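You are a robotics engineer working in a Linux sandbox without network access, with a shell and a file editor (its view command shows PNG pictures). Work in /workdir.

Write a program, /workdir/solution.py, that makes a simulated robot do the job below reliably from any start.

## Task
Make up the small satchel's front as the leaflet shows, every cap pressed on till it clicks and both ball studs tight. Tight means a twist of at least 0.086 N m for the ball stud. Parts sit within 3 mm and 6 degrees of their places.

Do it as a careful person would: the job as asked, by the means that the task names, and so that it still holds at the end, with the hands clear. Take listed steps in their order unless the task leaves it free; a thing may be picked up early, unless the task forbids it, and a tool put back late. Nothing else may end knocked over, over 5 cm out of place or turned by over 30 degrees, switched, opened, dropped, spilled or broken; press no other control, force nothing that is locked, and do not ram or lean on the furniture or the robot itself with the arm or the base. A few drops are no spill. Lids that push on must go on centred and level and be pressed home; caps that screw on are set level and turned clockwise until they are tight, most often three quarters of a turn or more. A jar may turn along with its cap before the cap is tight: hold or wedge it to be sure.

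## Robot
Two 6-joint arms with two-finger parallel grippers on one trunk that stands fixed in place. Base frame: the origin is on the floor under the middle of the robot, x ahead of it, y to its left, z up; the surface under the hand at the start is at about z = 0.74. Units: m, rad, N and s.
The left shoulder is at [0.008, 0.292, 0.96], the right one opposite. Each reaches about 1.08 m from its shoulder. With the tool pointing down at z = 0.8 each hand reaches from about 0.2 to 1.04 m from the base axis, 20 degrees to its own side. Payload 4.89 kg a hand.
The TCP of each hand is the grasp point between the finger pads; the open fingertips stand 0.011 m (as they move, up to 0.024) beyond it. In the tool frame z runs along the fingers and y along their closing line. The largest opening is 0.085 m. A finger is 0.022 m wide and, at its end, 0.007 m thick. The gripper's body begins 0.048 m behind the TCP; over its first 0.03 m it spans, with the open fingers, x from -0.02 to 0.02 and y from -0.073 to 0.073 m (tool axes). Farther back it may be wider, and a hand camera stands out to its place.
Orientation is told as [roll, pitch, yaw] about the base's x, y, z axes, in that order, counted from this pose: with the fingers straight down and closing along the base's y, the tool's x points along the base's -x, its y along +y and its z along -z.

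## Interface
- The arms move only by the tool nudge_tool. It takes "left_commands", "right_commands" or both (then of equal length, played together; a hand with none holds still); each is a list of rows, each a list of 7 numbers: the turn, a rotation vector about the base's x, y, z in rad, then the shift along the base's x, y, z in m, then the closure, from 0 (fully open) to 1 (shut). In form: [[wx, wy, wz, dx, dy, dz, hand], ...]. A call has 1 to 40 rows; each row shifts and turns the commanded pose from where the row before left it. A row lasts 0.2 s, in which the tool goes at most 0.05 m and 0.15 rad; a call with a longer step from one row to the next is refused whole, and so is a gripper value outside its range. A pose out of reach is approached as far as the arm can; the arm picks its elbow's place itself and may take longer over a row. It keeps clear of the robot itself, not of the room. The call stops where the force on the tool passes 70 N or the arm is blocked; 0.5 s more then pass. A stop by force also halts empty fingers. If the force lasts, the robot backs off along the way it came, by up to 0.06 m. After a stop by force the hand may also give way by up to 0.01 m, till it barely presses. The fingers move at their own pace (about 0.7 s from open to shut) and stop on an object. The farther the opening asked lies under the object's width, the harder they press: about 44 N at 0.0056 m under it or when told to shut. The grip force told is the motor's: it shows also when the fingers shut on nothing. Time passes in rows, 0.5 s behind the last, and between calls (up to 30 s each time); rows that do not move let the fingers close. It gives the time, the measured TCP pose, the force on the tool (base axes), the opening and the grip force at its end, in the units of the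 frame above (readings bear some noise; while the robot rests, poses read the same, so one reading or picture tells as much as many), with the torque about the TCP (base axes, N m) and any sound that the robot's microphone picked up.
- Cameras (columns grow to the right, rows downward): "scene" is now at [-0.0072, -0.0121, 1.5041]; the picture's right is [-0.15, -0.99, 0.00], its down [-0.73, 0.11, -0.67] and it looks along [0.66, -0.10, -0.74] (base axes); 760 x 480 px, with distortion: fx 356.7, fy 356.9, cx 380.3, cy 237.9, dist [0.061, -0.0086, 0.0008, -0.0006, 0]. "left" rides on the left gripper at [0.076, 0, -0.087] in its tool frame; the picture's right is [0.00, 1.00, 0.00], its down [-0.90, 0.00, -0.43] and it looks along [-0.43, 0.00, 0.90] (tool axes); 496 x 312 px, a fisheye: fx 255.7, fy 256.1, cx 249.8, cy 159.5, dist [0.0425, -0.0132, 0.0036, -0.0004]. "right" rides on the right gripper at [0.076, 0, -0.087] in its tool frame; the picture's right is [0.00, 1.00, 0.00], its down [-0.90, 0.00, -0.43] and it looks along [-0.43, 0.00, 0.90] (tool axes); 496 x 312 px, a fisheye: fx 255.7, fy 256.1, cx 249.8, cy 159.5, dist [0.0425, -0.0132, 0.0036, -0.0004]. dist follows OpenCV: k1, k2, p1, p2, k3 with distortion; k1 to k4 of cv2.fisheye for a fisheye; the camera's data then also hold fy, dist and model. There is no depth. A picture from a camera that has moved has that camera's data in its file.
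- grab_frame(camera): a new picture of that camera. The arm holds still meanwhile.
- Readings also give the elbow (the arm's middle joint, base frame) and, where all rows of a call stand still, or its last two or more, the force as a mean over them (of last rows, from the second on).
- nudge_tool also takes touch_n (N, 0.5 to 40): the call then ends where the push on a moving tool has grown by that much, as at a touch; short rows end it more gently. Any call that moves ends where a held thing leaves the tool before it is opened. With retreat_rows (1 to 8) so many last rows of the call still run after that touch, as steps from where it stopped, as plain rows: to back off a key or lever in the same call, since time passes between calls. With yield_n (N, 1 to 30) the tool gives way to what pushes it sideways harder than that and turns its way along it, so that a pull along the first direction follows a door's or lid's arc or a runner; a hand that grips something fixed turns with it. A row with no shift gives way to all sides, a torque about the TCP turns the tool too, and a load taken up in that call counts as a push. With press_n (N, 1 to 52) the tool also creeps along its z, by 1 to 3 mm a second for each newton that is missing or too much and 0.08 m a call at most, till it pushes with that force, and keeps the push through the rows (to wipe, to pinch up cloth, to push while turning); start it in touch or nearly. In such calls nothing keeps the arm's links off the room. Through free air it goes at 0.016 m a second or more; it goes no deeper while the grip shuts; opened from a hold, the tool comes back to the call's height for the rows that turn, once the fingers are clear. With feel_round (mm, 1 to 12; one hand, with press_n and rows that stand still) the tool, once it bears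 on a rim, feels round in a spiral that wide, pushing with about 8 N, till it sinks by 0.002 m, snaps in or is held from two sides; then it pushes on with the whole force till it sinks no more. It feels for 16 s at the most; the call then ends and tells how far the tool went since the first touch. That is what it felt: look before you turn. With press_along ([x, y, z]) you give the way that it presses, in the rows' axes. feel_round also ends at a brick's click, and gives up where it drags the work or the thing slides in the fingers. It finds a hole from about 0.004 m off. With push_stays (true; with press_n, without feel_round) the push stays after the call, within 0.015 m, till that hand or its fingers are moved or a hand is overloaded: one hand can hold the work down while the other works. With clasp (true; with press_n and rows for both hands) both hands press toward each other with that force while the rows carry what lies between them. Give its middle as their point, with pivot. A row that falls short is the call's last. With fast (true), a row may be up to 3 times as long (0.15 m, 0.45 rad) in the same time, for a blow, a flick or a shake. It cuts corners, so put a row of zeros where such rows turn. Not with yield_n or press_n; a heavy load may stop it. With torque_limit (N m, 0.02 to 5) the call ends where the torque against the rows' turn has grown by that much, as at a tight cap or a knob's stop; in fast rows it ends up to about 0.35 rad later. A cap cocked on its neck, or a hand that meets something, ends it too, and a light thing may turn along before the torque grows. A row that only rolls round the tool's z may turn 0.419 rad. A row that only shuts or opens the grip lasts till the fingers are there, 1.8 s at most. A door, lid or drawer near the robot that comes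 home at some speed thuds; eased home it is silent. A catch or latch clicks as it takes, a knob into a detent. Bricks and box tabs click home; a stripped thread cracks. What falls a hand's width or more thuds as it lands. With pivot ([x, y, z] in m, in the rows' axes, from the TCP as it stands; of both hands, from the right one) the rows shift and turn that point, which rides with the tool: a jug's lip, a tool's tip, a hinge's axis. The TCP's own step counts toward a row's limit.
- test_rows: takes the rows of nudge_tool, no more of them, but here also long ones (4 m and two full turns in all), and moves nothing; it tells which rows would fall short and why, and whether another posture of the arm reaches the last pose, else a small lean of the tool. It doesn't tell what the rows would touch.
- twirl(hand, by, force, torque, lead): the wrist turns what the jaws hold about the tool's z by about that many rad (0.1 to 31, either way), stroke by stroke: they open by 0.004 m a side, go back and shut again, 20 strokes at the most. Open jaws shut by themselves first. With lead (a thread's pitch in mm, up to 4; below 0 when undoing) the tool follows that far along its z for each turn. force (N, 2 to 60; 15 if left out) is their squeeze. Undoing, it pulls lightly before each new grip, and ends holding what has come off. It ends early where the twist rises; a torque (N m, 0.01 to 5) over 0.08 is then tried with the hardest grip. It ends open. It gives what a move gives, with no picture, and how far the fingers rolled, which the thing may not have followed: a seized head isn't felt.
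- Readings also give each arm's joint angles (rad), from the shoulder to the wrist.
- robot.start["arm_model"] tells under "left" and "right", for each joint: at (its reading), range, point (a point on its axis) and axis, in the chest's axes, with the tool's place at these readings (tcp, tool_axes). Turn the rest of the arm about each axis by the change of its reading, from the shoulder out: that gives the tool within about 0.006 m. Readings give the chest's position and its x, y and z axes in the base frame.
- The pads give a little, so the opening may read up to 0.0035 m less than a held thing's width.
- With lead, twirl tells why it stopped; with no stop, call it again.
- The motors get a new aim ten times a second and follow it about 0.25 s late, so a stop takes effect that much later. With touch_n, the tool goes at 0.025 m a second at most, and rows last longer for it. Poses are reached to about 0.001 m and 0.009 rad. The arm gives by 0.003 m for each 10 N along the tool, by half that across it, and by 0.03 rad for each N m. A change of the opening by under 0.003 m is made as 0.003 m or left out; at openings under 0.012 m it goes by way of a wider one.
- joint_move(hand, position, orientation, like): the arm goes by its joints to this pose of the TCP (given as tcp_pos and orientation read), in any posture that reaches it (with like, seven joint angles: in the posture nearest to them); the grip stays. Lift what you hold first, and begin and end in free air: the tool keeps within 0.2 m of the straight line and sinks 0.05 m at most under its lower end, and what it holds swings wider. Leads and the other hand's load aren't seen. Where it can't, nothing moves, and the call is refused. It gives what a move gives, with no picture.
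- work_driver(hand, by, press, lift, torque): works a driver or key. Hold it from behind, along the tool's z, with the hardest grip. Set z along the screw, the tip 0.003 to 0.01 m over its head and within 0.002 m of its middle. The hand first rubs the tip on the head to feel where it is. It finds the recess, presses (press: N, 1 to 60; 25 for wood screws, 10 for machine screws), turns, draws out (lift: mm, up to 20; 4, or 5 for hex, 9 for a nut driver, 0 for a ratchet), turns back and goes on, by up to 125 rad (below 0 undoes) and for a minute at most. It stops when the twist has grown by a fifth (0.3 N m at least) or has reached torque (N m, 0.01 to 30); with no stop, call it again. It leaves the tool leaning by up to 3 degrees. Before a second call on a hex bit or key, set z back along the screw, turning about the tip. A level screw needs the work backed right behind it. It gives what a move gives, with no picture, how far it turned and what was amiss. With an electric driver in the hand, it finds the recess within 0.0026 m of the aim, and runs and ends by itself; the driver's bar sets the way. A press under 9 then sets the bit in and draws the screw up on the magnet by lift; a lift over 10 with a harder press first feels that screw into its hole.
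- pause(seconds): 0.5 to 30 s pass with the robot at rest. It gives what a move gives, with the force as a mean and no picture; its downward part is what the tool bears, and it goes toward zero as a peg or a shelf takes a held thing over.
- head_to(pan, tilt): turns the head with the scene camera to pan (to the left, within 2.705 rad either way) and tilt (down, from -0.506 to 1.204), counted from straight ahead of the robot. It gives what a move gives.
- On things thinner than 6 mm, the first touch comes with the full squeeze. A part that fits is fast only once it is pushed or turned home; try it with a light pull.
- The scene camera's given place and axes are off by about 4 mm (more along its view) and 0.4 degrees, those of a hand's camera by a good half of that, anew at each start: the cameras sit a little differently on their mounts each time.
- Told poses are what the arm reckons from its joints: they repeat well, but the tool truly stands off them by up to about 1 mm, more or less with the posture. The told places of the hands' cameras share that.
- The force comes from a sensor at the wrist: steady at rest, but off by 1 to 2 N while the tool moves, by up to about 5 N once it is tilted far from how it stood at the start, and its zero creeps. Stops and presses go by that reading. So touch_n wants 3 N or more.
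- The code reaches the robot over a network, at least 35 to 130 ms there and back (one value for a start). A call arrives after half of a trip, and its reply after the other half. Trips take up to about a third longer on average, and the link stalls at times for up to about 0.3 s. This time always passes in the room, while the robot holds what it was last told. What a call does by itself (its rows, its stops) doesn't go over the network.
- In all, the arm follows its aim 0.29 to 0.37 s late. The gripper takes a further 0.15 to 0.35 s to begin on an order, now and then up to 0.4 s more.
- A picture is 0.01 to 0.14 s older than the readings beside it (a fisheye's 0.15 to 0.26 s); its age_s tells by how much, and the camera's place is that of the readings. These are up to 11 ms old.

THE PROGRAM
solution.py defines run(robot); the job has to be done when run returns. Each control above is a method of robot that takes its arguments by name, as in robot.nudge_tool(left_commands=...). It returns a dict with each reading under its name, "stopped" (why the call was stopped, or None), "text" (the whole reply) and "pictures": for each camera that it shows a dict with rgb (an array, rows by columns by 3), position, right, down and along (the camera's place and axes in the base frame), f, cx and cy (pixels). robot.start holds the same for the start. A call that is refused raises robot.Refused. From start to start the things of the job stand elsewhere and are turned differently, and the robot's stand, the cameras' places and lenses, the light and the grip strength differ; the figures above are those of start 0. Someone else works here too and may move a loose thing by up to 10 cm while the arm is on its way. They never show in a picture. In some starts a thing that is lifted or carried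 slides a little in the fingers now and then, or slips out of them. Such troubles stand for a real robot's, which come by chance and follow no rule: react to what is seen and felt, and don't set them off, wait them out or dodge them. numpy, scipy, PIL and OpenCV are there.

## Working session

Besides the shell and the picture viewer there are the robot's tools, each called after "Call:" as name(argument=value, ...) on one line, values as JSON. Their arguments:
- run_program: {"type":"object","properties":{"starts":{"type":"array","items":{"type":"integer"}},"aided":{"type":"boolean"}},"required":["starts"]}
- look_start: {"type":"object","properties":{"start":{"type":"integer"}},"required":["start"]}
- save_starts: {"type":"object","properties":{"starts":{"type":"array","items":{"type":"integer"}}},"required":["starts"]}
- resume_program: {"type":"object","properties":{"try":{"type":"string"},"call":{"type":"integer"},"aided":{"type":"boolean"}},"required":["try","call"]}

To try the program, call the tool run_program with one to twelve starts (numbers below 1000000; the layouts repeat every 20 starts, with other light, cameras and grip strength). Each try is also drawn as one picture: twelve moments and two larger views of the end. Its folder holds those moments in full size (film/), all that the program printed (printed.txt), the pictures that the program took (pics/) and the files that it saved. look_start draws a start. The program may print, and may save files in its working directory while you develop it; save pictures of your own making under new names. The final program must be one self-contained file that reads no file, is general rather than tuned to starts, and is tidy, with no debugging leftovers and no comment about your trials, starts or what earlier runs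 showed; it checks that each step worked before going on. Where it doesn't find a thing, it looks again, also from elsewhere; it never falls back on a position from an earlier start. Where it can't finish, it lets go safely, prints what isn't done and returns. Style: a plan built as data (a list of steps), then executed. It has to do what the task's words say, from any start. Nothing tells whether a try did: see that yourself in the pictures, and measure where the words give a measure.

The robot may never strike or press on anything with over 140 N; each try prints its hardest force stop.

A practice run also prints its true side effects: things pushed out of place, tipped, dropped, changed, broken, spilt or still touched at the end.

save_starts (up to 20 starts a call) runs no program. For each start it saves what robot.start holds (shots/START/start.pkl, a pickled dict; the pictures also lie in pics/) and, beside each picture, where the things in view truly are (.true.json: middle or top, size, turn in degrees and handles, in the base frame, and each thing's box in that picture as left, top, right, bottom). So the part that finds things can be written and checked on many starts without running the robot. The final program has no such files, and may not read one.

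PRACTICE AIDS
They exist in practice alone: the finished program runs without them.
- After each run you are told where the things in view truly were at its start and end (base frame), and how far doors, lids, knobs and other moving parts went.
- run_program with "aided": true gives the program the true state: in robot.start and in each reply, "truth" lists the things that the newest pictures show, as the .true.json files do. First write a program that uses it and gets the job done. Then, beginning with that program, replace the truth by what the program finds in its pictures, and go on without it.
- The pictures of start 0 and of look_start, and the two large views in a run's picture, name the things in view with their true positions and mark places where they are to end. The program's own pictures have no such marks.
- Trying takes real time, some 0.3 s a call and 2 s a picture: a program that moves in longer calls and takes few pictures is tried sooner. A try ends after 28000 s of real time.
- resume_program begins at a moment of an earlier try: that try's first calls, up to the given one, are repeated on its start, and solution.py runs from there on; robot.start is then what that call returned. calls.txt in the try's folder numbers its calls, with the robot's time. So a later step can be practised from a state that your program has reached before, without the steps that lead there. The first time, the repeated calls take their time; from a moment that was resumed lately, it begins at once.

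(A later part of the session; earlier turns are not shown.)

```bash
cd /workdir; cat dev/p4_*.py dev/p5_*.py
```

```text
# ---------------------------------------------------------------- finding things

# Scores from which a reading is worth a closer look, is believed where it was expected, and is believed anywhere.
FAINT, FAIR, SURE = 0.12, 0.25, 0.36


@dataclass(eq=False)
class Thing:
    shape: Shape
    pose: np.ndarray
    score: float = 1.0
    inspected: bool = False

    @property
    def middle(self):
        return carry(self.pose, self.shape.box.mean(0))

    @property
    def points(self):
        return carry(self.pose, self.shape.points)

    @property
    def floor(self):
        return self.points[:, 2].min()

    @property
    def resting_tilt(self):
        """The nearest tilt at which it can lie, in degrees."""
        return min(self.shape.tilts, key=lambda tilt: abs(np.radians(tilt) - tilt_of(self.pose)))

    def turned(self, turn):
        """Its pose after a turn about its middle."""
        return frame(self.middle, turn) @ shifted(self.pose, -self.middle)

    def repeats(self, other, pictures):
        """Whether this is only another reading of what the pictures show of the other."""
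        if self.shape.spots(self.pose)[0][0] != other.shape.spots(other.pose)[0][0]:
            return False
        if norm(self.middle - other.middle) > self.shape.reach + other.shape.reach + 0.05:
            return False
        shares = []
        for picture in [picture for picture in pictures if picture.shows(self.middle)] or pictures:
            hulls = [cv2.convexHull(picture.project(thing.points).astype(np.float32)) for thing in (self, other)]
            shares.append(cv2.intersectConvexConvex(*hulls)[0] / max(1, min(map(cv2.contourArea, hulls))))
        return np.mean(shares) > 0.4


def is_round(shape, pose):
    """Whether the shape looks the same however it is turned about the vertical."""
    return isinstance(shape, Turned) and abs(pose[2, 2]) > 0.99


def colour_match(shape, pose, pictures):
    """From 0 to 1, how well the pictures show the shape's colours where this pose puts them."""
    matches = []
    for colour, spots in shape.spots(pose):
        points = carry(pose, spots)
        values = np.concatenate([likeness(sample(picture.tint, picture.project(points)[None])[0], colour)
                                 [picture.shows(points)] for picture in pictures])
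        matches.append(values.mean() if len(values) else 0.0)
    return matches[0] * np.mean(matches) ** 0.5


def socket_match(thing, pictures):
    """From 0.5 to 1, how well the pictures bear out a cap's way up: its socket shows as a dark middle."""
    shape, upright = thing.shape, thing.resting_tilt == 0
    if not isinstance(shape, Turned) or not shape.socket or thing.resting_tilt == 90:
        return 1.0
    end = np.vstack([(0, 0), arc(0, 0, 0.65 * shape.radius / MM, 0, 360)])
    points = carry(thing.pose, raised(end, upright * shape.height / MM))
    lights = [sample(picture.lab[..., 0], picture.project(points)[None])[0]
              for picture in pictures if picture.shows(points[0])]
    ratio = np.mean([light[0] / (np.median(light[1:]) + 1) for light in lights] or [1])
    return float(np.interp(ratio, (0.72, 0.88), (0.5, 1) if upright else (1, 0.5)))


def judged(shape, pose, pictures, spread, reaches=NEAR):
    """Fits a shape near a pose, and scores it by its edges and its colours."""
    pictures = [picture for picture in pictures if picture.shows(carry(pose, shape.inner)).mean() > 0.3]
    if not pictures:
        return Thing(shape, pose, 0.0)
    result = fit(shape, pose, pictures, spread, reaches)
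    return Thing(shape, result.pose, result.share * colour_match(shape, result.pose, pictures))


def spotted(thing, pictures):
    """A new reading of a thing that is taken to lie as it did, close to where it was."""
    return judged(thing.shape, thing.pose, pictures, [3, 3, 0.5, 0, 0, 40 * (not is_round(thing.shape, thing.pose))], FAR)


def best(things):
    return max(things, key=lambda thing: thing.score)


def level_reading(guess, pictures):
    """Judges a guess, also the other way round, and a long thing also shifted along its length."""
    shape = guess.shape
    if is_round(shape, guess.pose):
        return judged(shape, guess.pose, pictures, [3, 3, 2.5, 0, 0, 0])
    size = np.ptp(shape.box, axis=0)
    shifts = (0, -5 * MM, 5 * MM) if size.max() > 3 * np.median(size) else (0,)
    return best(judged(shape, shifted(guess.turned(UP * yaw), shift * guess.pose[:3, np.argmax(size)]), pictures,
                       [3, 3, 2.5, 0, 0, 80]) for yaw in (0, np.pi) for shift in shifts)


def slanted_reading(thing, pictures):
    """A clearly better reading in which the thing is propped up at one side, or else the thing itself."""
    shape, spread = thing.shape, [5, 5, 6, 200, 200, 100]
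    across = np.minimum(1, 0.045 / np.ptp(shape.box, axis=0))
    turns = [sign * angle * across[1 - axis] ** 0.7 * thing.pose[:3, axis]
             for axis in (0, 1) for sign in (-1, 1) for angle in (0.4, 0.85)]
    slanted = best(judged(shape, thing.turned(turn), pictures, spread, FAR) for turn in [np.zeros(3), *turns])
    for _ in range(2):
        slanted = best([slanted, *(judged(shape, slanted.turned(angle * slanted.pose[:3, 2]), pictures, spread, FAR)
                                   for angle in (0, np.pi))])
    return slanted if slanted.score > thing.score + 0.08 else thing


class TopView:
    """What some pictures show of level planes, as maps whose rows run along x and columns along y."""

    def __init__(self, pictures, centre, half_size, cell=1.5 * MM):
        self.pictures, self.cell, self.cache = pictures, cell, {}
        self.counts = 4 * np.ceil(np.broadcast_to(half_size, 2) / cell / 2).astype(int)
        self.corner = np.array(centre[:2]) - cell * (self.counts - 1) / 2

    def places(self, cells):
        return self.corner + self.cell * np.asarray(cells)

    def layers(self, height):
        """Each picture's weights and tints at this height, and their mean edges as doubled angles."""
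        height = round(height / 0.003) * 0.003
        if height not in self.cache:
            coarse = self.places(np.moveaxis(np.indices(self.counts // 4), 0, -1) * 4 + 1.5)
            points = np.dstack([coarse, np.full(coarse.shape[:2], height)])
            size = tuple(self.counts[::-1].tolist())
            weights, tints, edges = [], [], []
            for picture in self.pictures:
                pixels = cv2.resize(picture.project(points), size)
                weights.append(cv2.resize(picture.shows(points, 6).astype(np.float32), size))
                tints.append(sample(picture.tint, pixels))
                lab = sample(picture.lab, pixels)
                by_x, by_y = cv2.Sobel(lab, -1, 0, 1) / 4, cv2.Sobel(lab, -1, 1, 0) / 4
                edge = np.dstack([np.sum(by_x ** 2 - by_y ** 2, -1), np.sum(2 * by_x * by_y, -1)])
                edges.append(edge / (np.sum(by_x ** 2 + by_y ** 2, -1)[..., None] + 60))
            weights = np.array(weights) / np.maximum(np.sum(weights, 0), 1)
            self.cache[height] = weights, np.array(tints), np.sum(weights[..., None] * edges, 0)
        return self.cache[height]

    def coloured(self, colour, height):
        weights, tints, _ = self.layers(height)
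        return np.sum(weights * likeness(tints, colour), 0)

    def guesses(self, shape, tilt, floor, bears, least):
        """The likeliest places of a shape that lies at this tilt on this floor."""
        rest = shape.rest(tilt)
        points, directions, kinds = shape.contour(carry(inverse(rest), 0.2 * UP))
        chosen = np.flatnonzero(kinds == STEP)[::max(1, np.sum(kinds == STEP) // 60)]
        points, directions = carry(rest, points[chosen]), directions[chosen] @ rest[:3, :3].T
        colour, spots = shape.spots(rest)[0]
        spots = carry(rest, spots[::max(1, len(spots) // 25)])
        height = floor + np.median(points[:, 2])
        tinted = self.coloured(colour, height).astype(np.float32)
        edges, slants, tints = (cv2.GaussianBlur(layer, (0, 0), 0.8).ravel()
                                for layer in (*np.moveaxis(self.layers(height)[2], -1, 0), tinted))
        radius = int(np.linalg.norm(points[:, :2], axis=1).max() / self.cell) + 2
        cells = np.argwhere(cv2.blur(tinted, (5, 5)) > 0.3)
        cells = cells[np.all((cells >= radius) & (cells < self.counts - radius), axis=1)
                      & ((cells.sum(1) % 2 == 0) | (radius < 30))]
        cells = cells[bears(self.places(cells), floor)]
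        strides = np.array([self.counts[1], 1])
        starts = (cells @ strides)[:, None]
        yaws = [0.0] if is_round(shape, rest) else np.linspace(0, 2 * np.pi, 12 + 2 * radius, endpoint=False)
        worths = []
        for yaw in yaws:
            on_edges, on_spots = (starts + np.round(carry(level((0, 0, 0), yaw), at)[:, :2] / self.cell).astype(int)
                                  @ strides for at in (points, spots))
            doubled = 2 * (np.arctan2(directions[:, 1], directions[:, 0]) + yaw + np.pi / 2).astype(np.float32)
            outline = (edges[on_edges] @ np.cos(doubled) + slants[on_edges] @ np.sin(doubled)) / len(points)
            worths.append((outline + tints[on_spots].mean(1)) / 2)
        worths, guesses = np.array(worths), []
        peaks = worths.max(0)
        while len(guesses) < 12 and len(peaks) and peaks.max() > least:
            peak = np.argmax(peaks)
            pose = level((*self.places(cells[peak]), floor), yaws[np.argmax(worths[:, peak])]) @ rest
            guesses.append(Thing(shape, pose, peaks[peak]))
            peaks[np.linalg.norm(cells - cells[peak], axis=1) < max(6, radius / 3)] = 0
        return guesses

    def find(self, shape, floors, bears, count, known=(), astray=False):
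        """Readings of about count things of this shape, on those floors for which bears(places, floor) holds.

        Known things are passed over. A thing that is astray may lie in any way.
        """
        things = []
        for tilt in shape.tilts if astray or shape is STUD else (0,):
            guesses = [guess for floor in floors for guess in self.guesses(shape, tilt, floor, bears, 0.45 - astray / 10)]
            chosen = []
            for guess in sorted(guesses, key=lambda guess: -guess.score):
                if (len(chosen) < 2 * count and not any(guess.repeats(other, self.pictures) for other in known)
                        and sum(guess.repeats(other, self.pictures) for other in chosen) < 2):
                    chosen.append(guess)
            things += [level_reading(guess, self.pictures) for guess in chosen]
            if astray and chosen and best(things).score < (SURE if isinstance(shape, Turned) and shape.socket else 0.5):
                things += [slanted_reading(thing, self.pictures) for thing in things[-len(chosen):][:2]]
        for thing in things:
            thing.score *= socket_match(thing, self.pictures) if astray else 1
        return things


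def find_satchel(view):
    """The satchel's pose, or None."""
    found = [thing for thing in view.find(SATCHEL, [TABLE], lambda places, floor: slice(None), 2) if thing.score > 0.2]
    return lifted(best(found).pose, FACE - best(found).pose[2, 3]) if found else None


def find_wall(scene):
    """The y of the wall on the right, from the dark crease along its foot."""
    xs, ys = np.arange(0.36, 0.95, 0.004), np.arange(-0.9, -0.4, 0.002)
    points = np.stack(np.meshgrid(xs, ys, TABLE, indexing='ij'), -1)[:, :, 0]
    light = sample(scene.lab[..., 0], scene.project(points))
    return float(ys[6 + np.argmax(np.median(light[:, 12:] + light[:, :-12] - 2 * light[:, 6:-6], axis=0))])


def find_board(view, satchel, outward):
    """The corners of the wooden board on one side of the satchel, or None."""
    wood = (view.coloured(WOOD, BOARD) > 0.6).astype(np.uint8)
    wood = cv2.morphologyEx(wood, cv2.MORPH_OPEN, np.ones((5, 5), np.uint8))
    wood = cv2.morphologyEx(wood, cv2.MORPH_CLOSE, np.ones((7, 7), np.uint8))
    patches = [view.places(outline[:, 0, ::-1]).astype(np.float32)
               for outline in cv2.findContours(wood, cv2.RETR_EXTERNAL, cv2.CHAIN_APPROX_SIMPLE)[0]]
    patches = [patch for patch in patches if cv2.contourArea(patch) > 0.004 and 0.42 < patch[:, 0].mean() < 0.95
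               and (patch[:, 1].mean() - satchel[1, 3]) * outward > 0.1]
    return raised(cv2.boxPoints(cv2.minAreaRect(np.vstack(patches))) / MM, BOARD / MM) if patches else None


def find_leaflet(scene, behind):
    """The pose of the leaflet's foot: it is a busy patch with a calm border, farther off than behind."""
    light = scene.lab[..., 0]
    slope = np.hypot(cv2.Sobel(light, -1, 0, 1), cv2.Sobel(light, -1, 1, 0)) / 4
    busy = cv2.GaussianBlur(slope ** 2 / (slope ** 2 + 25), (0, 0), 1.2)
    inside = raised(lattice((-195, 15), (195, 255), 30), 0)
    outside = along(raised(rounded(228, -20, 315, 1, 1), 0), 25 * MM)[0]
    places = lattice((behind[0] + 0.06, behind[1] - 0.3, TABLE), (behind[0] + 0.36, behind[1] + 0.3, TABLE), 0.01)
    things = []
    for yaw in np.radians(np.arange(-120, -59, 5)):
        pose = level((0, 0, 0), yaw) @ LEAFLET_REST
        within, around = (sample(busy, scene.project(places[:, None] + carry(pose, points))).mean(1)
                          for points in (inside, outside))
        things.append(Thing(LEAFLET, shifted(pose, places[np.argmax(within - around)]), np.max(within - around)))
    fits = [fit(LEAFLET, thing.pose, [scene], [20, 20, 0, 0, 0, 80])
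            for thing in sorted(things, key=lambda thing: -thing.score)[:4]]
    return max(fits, key=lambda result: result.share).pose


# ---------------------------------------------------------------- moving a hand

class Trouble(Exception):
    """Something didn't go as it should; it can be tried again."""


class Slip(Trouble):
    """A part has left the fingers."""


class GiveUp(Exception):
    """The job can't be finished."""


class Hand:
    """One arm. Its pose is reckoned in the frame that its own camera sees."""

    HOUSING = WRIST_RADIUS * unit(lattice((-1, -1, -1), (1, 1, 1), 1))

    def __init__(self, robot, side):
        self.robot, self.side, self.outward = robot, side, 1 if side == 'left' else -1
        self.base = np.array([0.06, 0.42 * self.outward, 0.96])
        self.mount, self.gains, self.rise, self.offset = CAMERA_MOUNT, np.ones(3), 0.0, np.zeros(3)
        self.heard_snap = False
        self.note(robot.start)
        self.closure = 0.0

    def note(self, reply):
        self.told = np.array(reply[f'{self.side}_tcp_pos'])
        self.pose = frame(self.told + self.offset,
                          Rotation.from_euler('xyz', reply[f'{self.side}_orientation']).as_rotvec())
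        self.gap, self.grip = reply[f'{self.side}_finger_gap'], reply[f'{self.side}_grasp_force']
        self.heard_snap |= any(line.startswith('heard') and 'snap' in line
                               for line in reply.get('text', '').splitlines())
        return reply.get('stopped')

    def posture(self, pose):
        """For a pose of the hand: points on the wrist's housings, the arm's stretch, and whether the wrist can take it."""
        wrist = pose[:3, 3] + WRIST * pose[:3, 2]
        x, y, _ = wrist - self.base
        azimuth = np.arctan2(y, x) + self.outward * np.arcsin(min(1, 0.134 / np.hypot(x, y)))
        across = np.array([-np.sin(azimuth), np.cos(azimuth), 0])
        back = unit(np.cross(pose[:3, 2], across))
        joints = wrist + np.array([0 * back, 0.1 * back, 0.1 * back + 0.127 * self.outward * across])
        roll = np.arctan2(back @ pose[:3, 1], -back @ pose[:3, 0])
        possible = (abs(roll) < 2.75 and abs(yaw_of(pose)) < 2.6 and abs(across @ pose[:3, 2]) < 0.88
                    and abs(pose[2, 1]) < 0.55 and tilt_of(pose) < 1.6 and norm(wrist[:2]) > 0.25)
        return (joints[:, None] + self.HOUSING).reshape(-1, 3), norm(joints[2] - self.base), possible

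    def rows(self, poses, step=None):
        """Rows through these poses, with a halt at each; climbs and descents go at half speed."""
        rows = []
        for start, end in zip([self.pose, *poses], poses):
            way = difference(end, start)
            if norm(way) > 1e-6:
                path = [start, *glide(start, end, step or (0.02 if abs(way[2]) > norm(way[:2]) else 0.04), 0.14)]
                changes = [difference(after, before) for before, after in zip(path, path[1:])]
                rows += [[*change[3:].tolist(), *change[:3].tolist(), self.closure] for change in changes] + self.still(1)
        return rows

    def still(self, count):
        return [[0.0] * 6 + [self.closure]] * count

    def play(self, rows, **options):
        """Plays rows; gives the reason if they were stopped."""
        for first in range(0, len(rows), 40):
            stopped = self.note(self.robot.nudge_tool(**{f'{self.side}_commands': rows[first:first + 40]}, **options))
            if stopped and 'left the tool' in stopped:
                raise Slip(f'a part slipped from the {self.side} hand')
            if stopped:
                return stopped
        return None

    def move(self, *poses, step=None):
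        stopped = self.play(self.rows(poses, step))
        error = difference(poses[-1], self.pose)
        if stopped or norm(error[:3]) > 0.008 or norm(error[3:]) > 0.08:
            raise Trouble(f'the {self.side} arm fell short of its goal')

    def feel(self, goal, force=4.0, step=2 * MM):
        """Goes toward the goal till it touches something; gives how high above the goal it ends."""
        self.play(self.rows([goal], step), touch_n=force)
        return self.pose[2, 3] - goal[2, 3]

    def settle(self, target, shift=0.4 * MM, turn=0.012):
        """Corrects the pose by way of small detours, since the arm ignores very small steps."""
        for _ in range(5):
            error = difference(target, self.pose)
            turned = max(abs(error[5]), norm(error[3:5]) / 2) > turn
            if not turned and norm(error[:2]) < shift and abs(error[2]) < 2.5 * shift:
                return
            goal = target if turned else shifted(self.pose, error[:3])
            self.move(varied(goal, np.array([0, 0, 0.003, 0, 0, 0.02 * turned])), goal)

    def ask_gap(self, gap):
        """Sets the opening for the rows to come."""
        self.closure = float(np.clip(1 - gap / FULL_GAP, 0, 1))

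    def set_gap(self, gap):
        self.ask_gap(gap)
        self.play(self.still(2))

    @property
    def holds(self):
        return self.closure > 0 and self.grip > 8 and self.gap > FULL_GAP * (1 - self.closure) + 1.5 * MM

    def snapshot(self):
        return self.robot.grab_frame(camera=self.side)['pictures'][self.side]

    def develop(self, data):
        """The Picture of a snapshot that was taken at the present opening."""
        picture = Picture(data, self.gains)
        picture.hand = lifted(picture.pose @ inverse(CAMERA_MOUNT), self.rise)
        picture.pose = picture.hand @ self.mount
        picture.screens = [(picture.hand, box) for box in hand_boxes(self.gap)]
        return picture

    def look(self):
        picture = self.develop(self.snapshot())
        self.pose, self.offset = picture.hand, picture.hand[:3, 3] - self.told
        return picture

    def calibrate(self, pictures, satchel):
        """Finds how the camera sits on the hand from views of the satchel and the open fingers; gives the satchel's pose."""
        sights = [(picture, SATCHEL, lambda change, hand=picture.hand:
                   inverse(hand @ varied(CAMERA_MOUNT, change[:6])) @ varied(satchel, change[6:]))
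                  for picture in pictures]
        sights += [(picture, Pads(), lambda change: inverse(varied(CAMERA_MOUNT, change[:6]))) for picture in pictures]
        spread = np.array([3, 3, 3, 6, 6, 6, 6, 6, 3, 0, 0, 40]) * MM
        change = align(sights, spread, FAR)[0]
        satchel = varied(satchel, change[6:])
        self.mount, self.rise = varied(CAMERA_MOUNT, change[:6]), FACE - satchel[2, 3]
        return lifted(satchel, self.rise)
```

```bash
cd /workdir; cat dev/p6_*.py dev/p7_*.py
```

```text
# ---------------------------------------------------------------- what stands where

class Heights:
    """A map of how high things stand, in cells of 1 mm."""

    CORNER, SIZE = np.array([0.0, -0.95]), np.array([1300, 1800])

    def __init__(self, cells=None):
        self.cells = np.full(self.SIZE, TABLE, np.float32) if cells is None else cells

    @classmethod
    def index(cls, points):
        return np.clip(np.round((points[..., :2] - cls.CORNER) / MM), 0, cls.SIZE - 1).astype(np.int32)

    def at(self, points):
        return self.cells[tuple(np.moveaxis(self.index(points), -1, 0))]

    def paint(self, points):
        """Raises the map over the points' hull to the highest of them."""
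        hull = cv2.convexHull(np.ascontiguousarray(self.index(points)[:, ::-1]))
        column, row, width, height = cv2.boundingRect(hull)
        patch = cv2.fillConvexPoly(np.zeros((height, width), np.float32), hull - np.int32([column, row]),
                                   float(points[:, 2].max()))
        area = self.cells[row:row + height, column:column + width]
        np.maximum(area, patch, out=area)

    def grown(self, margin):
        """The map with everything widened by margin mm, or narrowed if that is below 0."""
        kernel = np.ones((2 * abs(margin) + 1,) * 2, np.uint8)
        return Heights((cv2.dilate if margin > 0 else cv2.erode)(self.cells, kernel))


class Room:
    """What is known of the table: the fixtures, the satchel with its parts, and the loose parts."""

    def __init__(self):
        self.wall, self.leaflet, self.overview = None, None, None
        self.satchel, self.satchel_home = None, None
        self.boards, self.stands = [], []
        self.loose, self.fitted = [], []
        self.doubted = []  # readings of parts that no hand could get at
        self.failures = []  # poses of a hand that didn't work out

    @property
    def wanted(self):
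        return PART_COUNTS - Counter(shape for shape, _ in self.fitted)

    @property
    def missing(self):
        return self.wanted - Counter(thing.shape for thing in self.loose)

    def loose_of(self, shape):
        return [thing for thing in self.loose if thing.shape is shape]

    def forget(self, thing):
        self.loose = [other for other in self.loose if other is not thing]

    def on_satchel(self):
        return [Thing(shape, self.satchel @ seat) for shape, seat in self.fitted]

    def floors(self):
        """The map of the broad surfaces that a loose part may lie on."""
        heights = Heights()
        for board in self.boards:
            heights.paint(board)
        for thing in [Thing(SATCHEL, self.satchel), *self.on_satchel()]:
            heights.paint(carry(thing.pose, thing.shape.blocks[0]))
        return heights

    def heights(self, without=None):
        """The map of everything that is known to be there."""
        heights = self.floors()
        heights.paint(lattice((0, -1, 2), (2, self.wall, 2), 9))
        for up in np.arange(0, 0.297, 0.008):
            edge = carry(self.leaflet, [(-0.212, up - 0.004, 0.002), (0.212, up - 0.004, 0.002)])
            behind = 0.2 * unit(self.leaflet[:3, 1] * (1, 1, 0))
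            heights.paint(np.vstack([edge, edge + behind]) + 0.010 * UP)
        posts = [carry(self.satchel, raised(arc(x, y, 2, 0, 360), height)) for x, y, height in POSTS]
        things = [Thing(SATCHEL, self.satchel), *self.on_satchel(), *self.loose]
        blocks = [carry(thing.pose, block) for thing in things if thing is not without for block in thing.shape.blocks]
        for block in self.stands + posts + blocks:
            heights.paint(block)
        return heights

    def note_stands(self):
        """Adds the stands under the loose parts, and the studs' pedestals, which stand in line with a cap and a concho."""
        standing = [thing for thing in self.loose if tilt_of(thing.pose) < 0.1 and abs(thing.floor - thing.shape.stand) < MM]
        self.stands = [carry(thing.pose, raised(lattice(low, high, 100), -thing.shape.height / MM))
                       for thing in standing for low, high in RISERS.get(thing.shape, ())]
        feet = [thing.pose[:3, 3] for thing in standing if isinstance(thing.shape, Turned)]
        conchos = [thing.pose[:3, 3] for thing in standing if thing.shape is CONCHO]
        caps = [thing.pose[:3, 3] for thing in standing if thing.shape in (EYE_CAP, NOSE_CAP, RIVET_CAP)]
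        feet += [2 * concho - cap for concho in conchos for cap in caps if abs(norm(concho - cap) - 0.045) < 0.004]
        self.stands += [raised(arc(*foot[:2] / MM, radius, 0, 360), PEDESTAL / MM + pin)
                        for foot in feet for radius, pin in ((5, 0), (2.5, 3))]

    def shift_board(self, board, corners):
        """Takes a board to new corners, with all that is on it, if they show that it has moved; gives the parts moved."""
        sides, old_sides = (outline[1:3] - outline[:2] for outline in (corners, board))
        turn = wrap(4 * (np.arctan2(*sides[0, 1::-1]) - np.arctan2(*old_sides[0, 1::-1]))) / 4
        motion = level(corners.mean(0), turn) @ frame(-board.mean(0))
        moved = carry(motion, board)
        misfit = np.linalg.norm(moved[:, None] - corners, axis=-1).min(1).max()
        if not misfit < min(0.012, np.linalg.norm(moved - board, axis=1).max() - 0.005):
            return []
        parts = [thing for thing in self.loose if covers(board, thing.middle)]
        for thing in parts:
            thing.pose = motion @ thing.pose
        self.stands = [carry(motion, stand) if covers(board, stand.mean(0)) else stand for stand in self.stands]
        self.boards = [moved if other is board else other for other in self.boards]
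        return parts

    def rested(self, thing, slack):
        """The thing at the height of the floor under it, if it is near to one."""
        under = self.floors().at(thing.middle + lattice((-0.01, -0.01, 0), (0.01, 0.01, 0), 0.01)).tolist()
        if np.any(np.isclose(under, BOARD)) and tilt_of(thing.pose) < 0.1:
            under.append(thing.shape.stand)
        drop = min(np.array(under) - thing.floor, key=abs)
        return Thing(thing.shape, lifted(thing.pose, drop if abs(drop) < slack else 0), thing.score)

    def distinct(self, things, view, least):
        """Those readings that score well enough and repeat no other thing, the best first."""
        known, kept = self.loose + self.on_satchel(), []
        for thing in sorted(things, key=lambda thing: -thing.score * thing.shape.reach ** 0.5):
            if thing.score > least and not any(thing.repeats(other, view.pictures) for other in known + kept):
                kept.append(thing)
        return sorted(kept, key=lambda thing: -thing.score)

    def note(self, things):
        """Adds loose parts; of a shape that there would be too many of, the best seen are kept."""
        things = sorted(self.loose + things, key=lambda thing: -thing.score)
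        self.loose = [thing for place, thing in enumerate(things)
                      if sum(other.shape is thing.shape for other in things[:place]) < self.wanted[thing.shape]]

    def laid_out(self, view):
        """The parts that a view shows on their stands or lying flat beside them."""
        floors, found = self.floors(), []

        def bears(places, floor):
            around = places[:, None] + lattice((-0.008, -0.008), (0.008, 0.008), 0.008)
            return np.any(abs(floors.at(around) - min(floor, BOARD)) < MM, axis=1)

        for shape in PART_COUNTS - Counter(thing.shape for thing in self.loose if thing.score > SURE):
            alike = sum(count for other, count in PART_COUNTS.items() if other.colour == shape.colour)
            found += view.find(shape, [shape.stand, BOARD, TABLE], bears, alike + 2)
        for thing in found:
            thing.score *= 1 if abs(thing.floor - thing.shape.stand) < 3.5 * MM else 0.8
        return [self.rested(thing, 5 * MM) for thing in self.distinct(found, view, FAIR)]

    def strays(self, view, least):
        """The missing parts that a view shows, on whatever they may have fallen."""
        heights, floors, found = self.heights(), self.floors().grown(-6), []
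        for shape in self.missing:
            props = heights.grown(int(shape.reach / MM))

            def bears(places, floor, props=props):
                return ((floors.at(places) < floor + 0.005) & (props.at(places) > floor - 0.005)
                        & (heights.at(places) < FACE + 0.05))

            found += view.find(shape, np.arange(TABLE, FACE + 0.016, 0.007), bears, 2, self.loose + self.on_satchel(), True)
        found = [thing for thing in found if np.max(floors.at(thing.points) - thing.points[:, 2]) < 4 * MM
                 and sum(thing.repeats(other, view.pictures) for other in self.doubted) < 2]
        return [self.rested(thing, 2.5 * MM) for thing in self.distinct(found, view, least)]

    def free_spots(self, without):
        """Two bare places on the table in front of the satchel: one to turn parts over at, one to keep a part at."""
        view, spots = self.overview, []
        places = view.places(np.moveaxis(np.indices(view.counts), 0, -1))
        bare = (view.coloured(GREY, TABLE) > 0.5) & (self.heights(without).at(places) < TABLE + MM)
        room = cv2.distanceTransform(bare.astype(np.uint8), cv2.DIST_L2, 3) * view.cell
        away = np.linalg.norm((places - (self.satchel[0, 3] - 0.2, -0.05)) * (1.5, 1), axis=-1)
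        cost = away + 5 * np.maximum(0.10 - room, 0)
        for _ in range(2):
            spots.append(np.r_[places[np.unravel_index(np.argmin(cost), cost.shape)], TABLE])
            cost[np.linalg.norm(places - spots[0][:2], axis=-1) < 0.16] = np.inf
        return spots


class Space:
    """Tells where a hand may be."""

    def __init__(self, room, without=None):
        self.heights, self.failures = room.heights(without), room.failures
        self.tight, self.roomy, self.costs = self.heights.grown(1), self.heights.grown(5), {}

    def cost(self, hand, pose, gap, margin=0.3 * MM, load=np.zeros((0, 3))):
        """0 for an easy pose, more for an awkward or cramped one, infinite for one that can't be."""
        housings, stretch, possible = hand.posture(pose)
        if not (possible and 0.2 < stretch < 0.81):
            return np.inf
        points = np.vstack([housings, carry(pose, np.vstack([hand_points(round(gap, 3)), load]))])
        cells = tuple(Heights.index(points).T)
        tight, cramped = ((points[:, 2] - layer.cells[cells]).min() < margin for layer in (self.tight, self.roomy))
        return np.inf if tight else 1.5 * cramped + 0.2 * abs(yaw_of(pose)) + 30 * max(0, stretch - 0.77)

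    def rate(self, hand, pose, gap, margin=0.3 * MM):
        """Like cost, for a pose to be come at from above; it is dearer once it has failed, and out after two failures."""
        key = hand.side, (pose.round(4) + 0.0).tobytes(), gap, margin
        if key not in self.costs:
            failures = sum(norm(pose[:2, 3] - other[:2, 3]) < 0.008 and norm(pose[:3, :3] - other[:3, :3]) < 0.45
                           for side, other in self.failures if side == hand.side)
            possible = failures < 2 and hand.posture(lifted(pose, 0.03))[1] < 0.805
            self.costs[key] = self.cost(hand, pose, gap, margin) + 5 * failures if possible else np.inf
        return self.costs[key]

    def hides(self, point, eye):
        """Whether something stands between a point and an eye."""
        ray = point + np.linspace(0.012, 0.09, 20)[:, None] * unit(eye - point)
        return np.any(self.heights.at(ray) > ray[:, 2])


# ---------------------------------------------------------------- choosing grasps and ways

OPENINGS = (10 * MM, 4 * MM)  # how much wider than a part the fingers open to take it, at ease and if need be
RELEASE = 6 * MM  # the same to let it go
ROUGH = 7  # the cost from which a grasp will do only for setting a part down elsewhere
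YAWS = np.radians(np.arange(0, 360, 15))
LEANS = (-48, -45, -38, -30, -15, 15, 30, 38, 45, 52, 60, 68, 75, 80, 84, 88)  # degrees; below 0 the camera is underneath

# Where plates are pinched, the best first: the point on the face, the axis that the fingers close along, and the width.
PLATE_PINCHES = {
    FLAP: [((x, 0), 'y', 56.2) for x in (0, -35, 35, -70, 70)],
    POCKET: [((x, 0), 'y', 54.2) for x in (0, -35, 35, -70, 70)],
    BADGE: [((0, 1), 'x', 54.2), ((0, -8), 'x', 54.2), ((0, 10), 'x', 54.2), ((0, -5.7), 'y', 37.5),
            ((0, -15), 'x', 54.2), ((0, 18), 'x', 54.2)],
    STRAP: [((0, y), 'x', 19.0) for y in (2, -11, 15, -24, 28, -40, 48)],
    TAB: [((0, 5.5), 'x', 20.0), ((0, -3), 'x', 20.0), ((0, -11), 'x', 20.0), ((0, 27), 'x', 27.0),
          ((0, 11.5), 'y', 51.5)],
}


@dataclass
class Grasp:
    pose: np.ndarray  # of the hand, in the part's frame
    width: float
    opening: float
    spare: float  # how much deeper the fingers are to go if nothing stops them
    lean: float
    cost: float


@dataclass
class Move:
    """A hand takes a thing to a goal: its seat if the move is final, else a free spot."""

    hand: Hand
    thing: Thing
    grasp: Grasp
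    goal: np.ndarray
    cost: float
    final: bool = False


@dataclass
class Drag:
    """A hand sets its shut fingertips on a thing, at this pose, and draws it along."""

    hand: Hand
    thing: Thing
    pose: np.ndarray
    way: np.ndarray
    cost: float


def cheapest(options):
    return min((option for option in options if option and option.cost < np.inf),
               key=lambda option: option.cost, default=None)


def grasps_of(thing):
    """The ways to take a thing as it lies, the best first; lengths are given in mm."""
    shape, tilt, grasps = thing.shape, thing.resting_tilt, []
    spin = np.arctan2(-thing.pose[2, 1], -thing.pose[2, 0]) if tilt == 90 else 0
    axes = level((0, 0, 0), spin) @ leaning(-tilt)
    slant = np.cross(axes[:3, 2], thing.pose[2, :3])
    bases = [(0, axes)] + [(ROUGH, frame(turn=slant) @ axes)] * (norm(slant) > 0.06)

    def add(cost, pinch, yaw, width, bite, lean=0.0, shift=0.0, spare=0.0):
        """The fingertips reach bite past the pinch, which lies shift off the middle of the pads."""
        for rough, base in bases:
            pose = (frame(np.array(pinch) * MM) @ base @ level((0, 0, 0), yaw) @ leaning(lean)
                    @ frame((-shift * MM, 0, finger_reach(width * MM) - bite * MM)))
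            sag = width / 2 * abs(axes[:3, 2] @ pose[:3, 1])
            grasps.extend(Grasp(pose, width * MM, opening, (spare + sag) * MM, lean,
                                cost + rough + abs(lean) / 10 + 2.5 * narrow) for narrow, opening in enumerate(OPENINGS))

    def add_leaning(cost, pinch, yaw, width, bite, depth, shifts=(0, -4, 4, -8, 8)):
        """Grasps whose lowest corner is depth under the pinch."""
        for shift in shifts:
            add(cost + abs(shift) / 5, pinch, yaw, width, min(depth, bite + 1), 0, shift)
        for lean in LEANS:
            inset = min(11, (depth - bite * np.cos(np.radians(lean))) / np.sin(np.radians(abs(lean))))
            add(cost, pinch, yaw, width, bite, lean, np.sign(lean) * (11 - inset), 0.5)

    if isinstance(shape, Plate):
        for rank, ((x, y), axis, width) in enumerate(PLATE_PINCHES[shape]):
            for yaw in np.array([0, np.pi]) + (axis == 'x') * np.pi / 2:
                for cost, bite in enumerate((2.6, 1.4, 0.4)):
                    add(0.7 * rank + cost ** 2, (x, y, -2), yaw, width, bite, spare=2.6 - bite)
                add_leaning(0.7 * rank + 2, (x, y, -2), yaw, width, 1, 1.4, ())
    elif tilt == 0:
        pinches = {STUD: [(6, 3.5, 0), (18.2, 7, 0)], CONCHO: [(4, 5, 0), (4, 3.4, 1.6), (4, 2.4, 2.6)]}
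        for cost, (height, bite, spare) in enumerate(pinches.get(shape, [(4, 2.8, 0.3), (4, 2, 1.1)])):
            for yaw in YAWS:
                for lean, shift in ((0, 0), (0, 4), (0, 8), (6, -6), (12, 6), (20, 6), (28, 7), (36, 7)):
                    for sign in (1, -1)[:1 + (shift != 0)]:
                        add(2 * cost + abs(shift) / 5, (0, 0, height), yaw, 2 * shape.radius / MM, bite,
                            sign * lean, sign * shift, spare)
    elif tilt == 180:
        for yaw in YAWS:
            add_leaning(0, (0, 0, 2.1), yaw, 2 * shape.radius / MM, 2.4, shape.height / MM - 2.8)
    else:
        radius, length = shape.radius / MM, shape.height / MM
        for turn in (0, np.pi):
            for cost, (height, bite) in enumerate([(18.2, 5), (4, 4), (4, 2)] if shape is STUD else [(2.1, 3)]):
                add_leaning(2 * cost, (0, 0, height), turn, 2 * radius, bite, radius - 1.1)
            add_leaning(1, (0, 0, length / 2), turn + np.pi / 2, length, 3.5, radius - 1.1)
    return sorted(grasps, key=lambda grasp: grasp.cost)


def releases(thing, grasp, spot, seat_yaw, may_stay):
    """(cost, pose) goals at which to let a thing go over a spot: nearer to the right way up, or as it lay if it may stay so."""
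    shape, held, goals = thing.shape, inverse(grasp.pose), []
    righted = max(0.05, min(shape.tipping, np.radians(thing.resting_tilt) - 1))
    for lean in {round(-np.degrees(np.arctan2(held[0, 2], held[2, 2])), 1), grasp.lean, *LEANS}:
        part = Thing(shape, leaning(lean) @ held)
        tilt = tilt_of(part.pose)
        lowest = min(part.floor, carry(leaning(lean), hand_points(round(grasp.width, 3)))[:, 2].min(),
                     WRIST * np.cos(np.radians(lean)) - WRIST_RADIUS - 6 * MM)
        rights = tilt < righted and part.floor - lowest < shape.fall
        if abs(lean) < 90 and rights and part.points[:, 2].max() < 0.04 or may_stay and lean == grasp.lean:
            pose = shifted(part.pose, -np.r_[part.middle[:2], lowest])
            for yaw in YAWS:
                goal = level(spot, yaw) @ pose
                askew = abs(wrap(yaw_of(goal) - seat_yaw)) * isinstance(shape, Plate)
                goals.append((10 + 10 * tilt + 250 * (part.floor - lowest) + 2 * askew, goal))
    return sorted(goals, key=lambda goal: goal[0])


def best_move(space, hands, thing, grasps, goals_for):
    """The cheapest way for one hand to take the thing to one of the (cost, pose) goals for its grasp, or None."""
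    move, bound = None, np.inf
    for grasp in grasps:
        for extra, hand in enumerate(hands):
            start = grasp.cost + 0.5 * extra
            if start < bound:
                start += space.rate(hand, thing.pose @ grasp.pose, grasp.width + grasp.opening)
            for cost, goal in goals_for(grasp) if start < bound else ():
                if start + cost < bound:
                    cost += start + space.rate(hand, lifted(goal, 2 * MM) @ grasp.pose, grasp.width + RELEASE)
                    if cost < bound:
                        move, bound = Move(hand, thing, grasp, goal, cost), cost
    return move


def move_to_spot(room, hands, thing, which):
    """The move that takes the thing to one of the free spots, where it comes to lie better, or None."""
    spot = room.free_spots(thing)[which]
    elsewhere = norm(thing.middle - spot) > 0.06
    return best_move(Space(room, thing), hands, thing, grasps_of(thing),
                     lambda grasp: releases(thing, grasp, spot, yaw_of(room.satchel), elsewhere))


def next_move(room, hands, thing, seat):
    """The move that takes the thing to its seat, or else to a free spot, or None."""
    shape = thing.shape
    if thing.resting_tilt == 0:
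        seats = [(0, room.satchel @ seat @ level((0, 0, 0), yaw)) for yaw in (YAWS if isinstance(shape, Turned) else [0])]
        grasps = [grasp for grasp in grasps_of(thing) if grasp.cost < ROUGH and (shape is not STUD or grasp.lean == 0)]
        move = best_move(Space(room, thing), hands, thing, grasps, lambda grasp: seats)
        if move:
            move.final = True
            return move
    return move_to_spot(room, hands, thing, 0)


def clear_neighbour(room, hands, thing):
    """The move that sets aside another loose part, if that frees this one, or None."""
    for other in room.loose:
        if other is not thing and norm(other.middle - thing.middle) < other.shape.reach + thing.shape.reach + 0.02:
            without = copy(room)
            without.forget(other)
            move = move_to_spot(without, hands, thing, 0) and move_to_spot(room, hands, other, 1)
            if move:
                return move
    return None


def best_drag(space, hands, thing, top, ways, heading):
    """The cheapest way to draw a thing by its top along one of the ways, or None."""
    drags = []
    for yaw in heading + YAWS[::3]:
        for lean, shift in ((0, 0), (0, 5), (0, -5), (8, -8), (-8, 8), (0, 10), (0, -10)):
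            pose = level(top, yaw) @ leaning(lean) @ frame((-shift * MM, 0, finger_reach(0)))
            for hand in hands:
                cost = space.rate(hand, lifted(pose, 1.5 * MM), 0) + abs(shift) / 3 + 0.5 * (hand is not hands[0])
                drags += [Drag(hand, thing, pose, way, cost) for way in ways if cost < np.inf]
    for drag in sorted(drags, key=lambda drag: drag.cost):
        steps = np.linspace(UP * 1.5 * MM, drag.way + UP * 1.5 * MM, 2 + int(norm(drag.way) / 0.01))
        if thing.shape is SATCHEL or all(space.cost(drag.hand, shifted(drag.pose, step), 0) < np.inf for step in steps):
            return drag
    return None


def drag_free(room, hands, thing):
    """The shortest drag that brings a part to where the fingers have room around it, or None."""
    space, heading, floor = Space(room, thing), yaw_of(room.satchel), thing.floor
    body = carry(thing.pose, thing.shape.spots(thing.pose)[0][1])
    body[:, 2] = np.maximum(body[:, 2] - 2.5 * MM, floor + 1.5 * MM)
    clear = body[space.heights.at(body) < body[:, 2]]
    top = thing.middle + UP * (thing.shape.radius if thing.resting_tilt == 90 else thing.shape.height / 2)
    slant = np.radians(thing.resting_tilt) - tilt_of(thing.pose)
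    flat = Thing(thing.shape, thing.turned(slant * unit(np.cross(UP, thing.pose[:3, 2]))))
    grasps = [grasp for grasp in grasps_of(flat) if grasp.lean == 0 and grasp.cost < 2.5]
    for length in (0.02, 0.04, 0.06, 0.09, 0.12, 0.16):
        ways = []
        for way in (length * level((0, 0, 0), heading + yaw)[:3, 0] for yaw in YAWS):
            path = clear + np.linspace(0, way, 2 + int(length / 0.004))[:, None]
            under = space.heights.at(body + way).max()
            end = shifted(flat.pose, way + UP * (under - flat.floor))
            if (np.all(space.heights.at(path) < path[..., 2]) and -0.012 < under - floor < 0.003 and end[0, 3] > 0.38
                    and any(space.rate(hand, end @ grasp.pose, grasp.width + 2 * grasp.opening) < 1.5
                            for grasp in grasps for hand in hands)):
                ways.append(way)
        drag = ways and best_drag(space, hands, thing, top, ways, heading)
        if drag:
            return drag
    return None


def drag_satchel(room, hands, thing):
    """The drag that takes the satchel a little away from a part that lies under its handle or against its side."""
    place = carry(inverse(room.satchel), thing.middle)[:2] / SATCHEL.box[1, :2]
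    axis = np.argmax(abs(place))
    way = room.satchel_home - room.satchel[:3, 3] - 0.038 * np.sign(place[axis]) * room.satchel[:3, axis]
    if not 1 < abs(place[axis]) < 1.6 or norm(way) < 0.01:
        return None
    satchel = Thing(SATCHEL, room.satchel)
    return best_drag(Space(room), hands, satchel, room.satchel[:3, 3], [way * (1, 1, 0)], yaw_of(room.satchel))


def viewpoints(space, hand, point, height, count):
    """Poses from which the hand's camera sees a point from different sides, and their cost."""
    options = []
    for yaw in np.arange(-8, 9) * 0.3:
        for ahead, higher in ((0.01, 0), (0.05, 0), (0.09, 0), (0.01, 0.03), (-0.04, 0.03), (0.01, 0.06)):
            pose = level(point, yaw) @ frame((-ahead, 0, height + higher))
            options.append((space.rate(hand, pose, FULL_GAP, 0.02) + 20 * (abs(ahead - 0.01) + higher)
                            + 3 * space.hides(point, (pose @ CAMERA_MOUNT)[:3, 3]), pose))
    chosen, total = [], 0.0
    for cost, pose in sorted(options, key=lambda option: option[0]):
        if len(chosen) < count and cost < np.inf and all(abs(yaw_of(pose) - yaw_of(other)) > 0.85 for other in chosen):
            chosen.append(pose)
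            total += cost
    return sorted(chosen, key=yaw_of), total + 10 * (count - len(chosen))


def way_to(space, hand, goal, load):
    """Poses that lead up and across, in clear air, to a place over the goal."""
    gap = max(hand.gap, FULL_GAP * (1 - hand.closure))
    for by_middle in (False, True):
        for height in (0.80, 0.82, 0.84, 0.86, 0.88, 0.91, 0.95, 1.0):
            first, last = (lifted(pose, max(0, height - pose[2, 3])) for pose in (hand.pose, goal))
            middle = np.array([0.52, 0.12 * hand.outward, max(height, 0.90)])
            corners = [first, *(level(middle, yaw_of(pose)) for pose in (first, last) if by_middle), last]
            path = [pose for start, end in zip(corners, corners[1:]) for pose in glide(start, end, 0.015, 0.15)]
            if all(space.cost(hand, pose, gap, 0.015, load) < np.inf for pose in path):
                return corners
    raise Trouble(f'the {hand.side} hand has no clear way')
```

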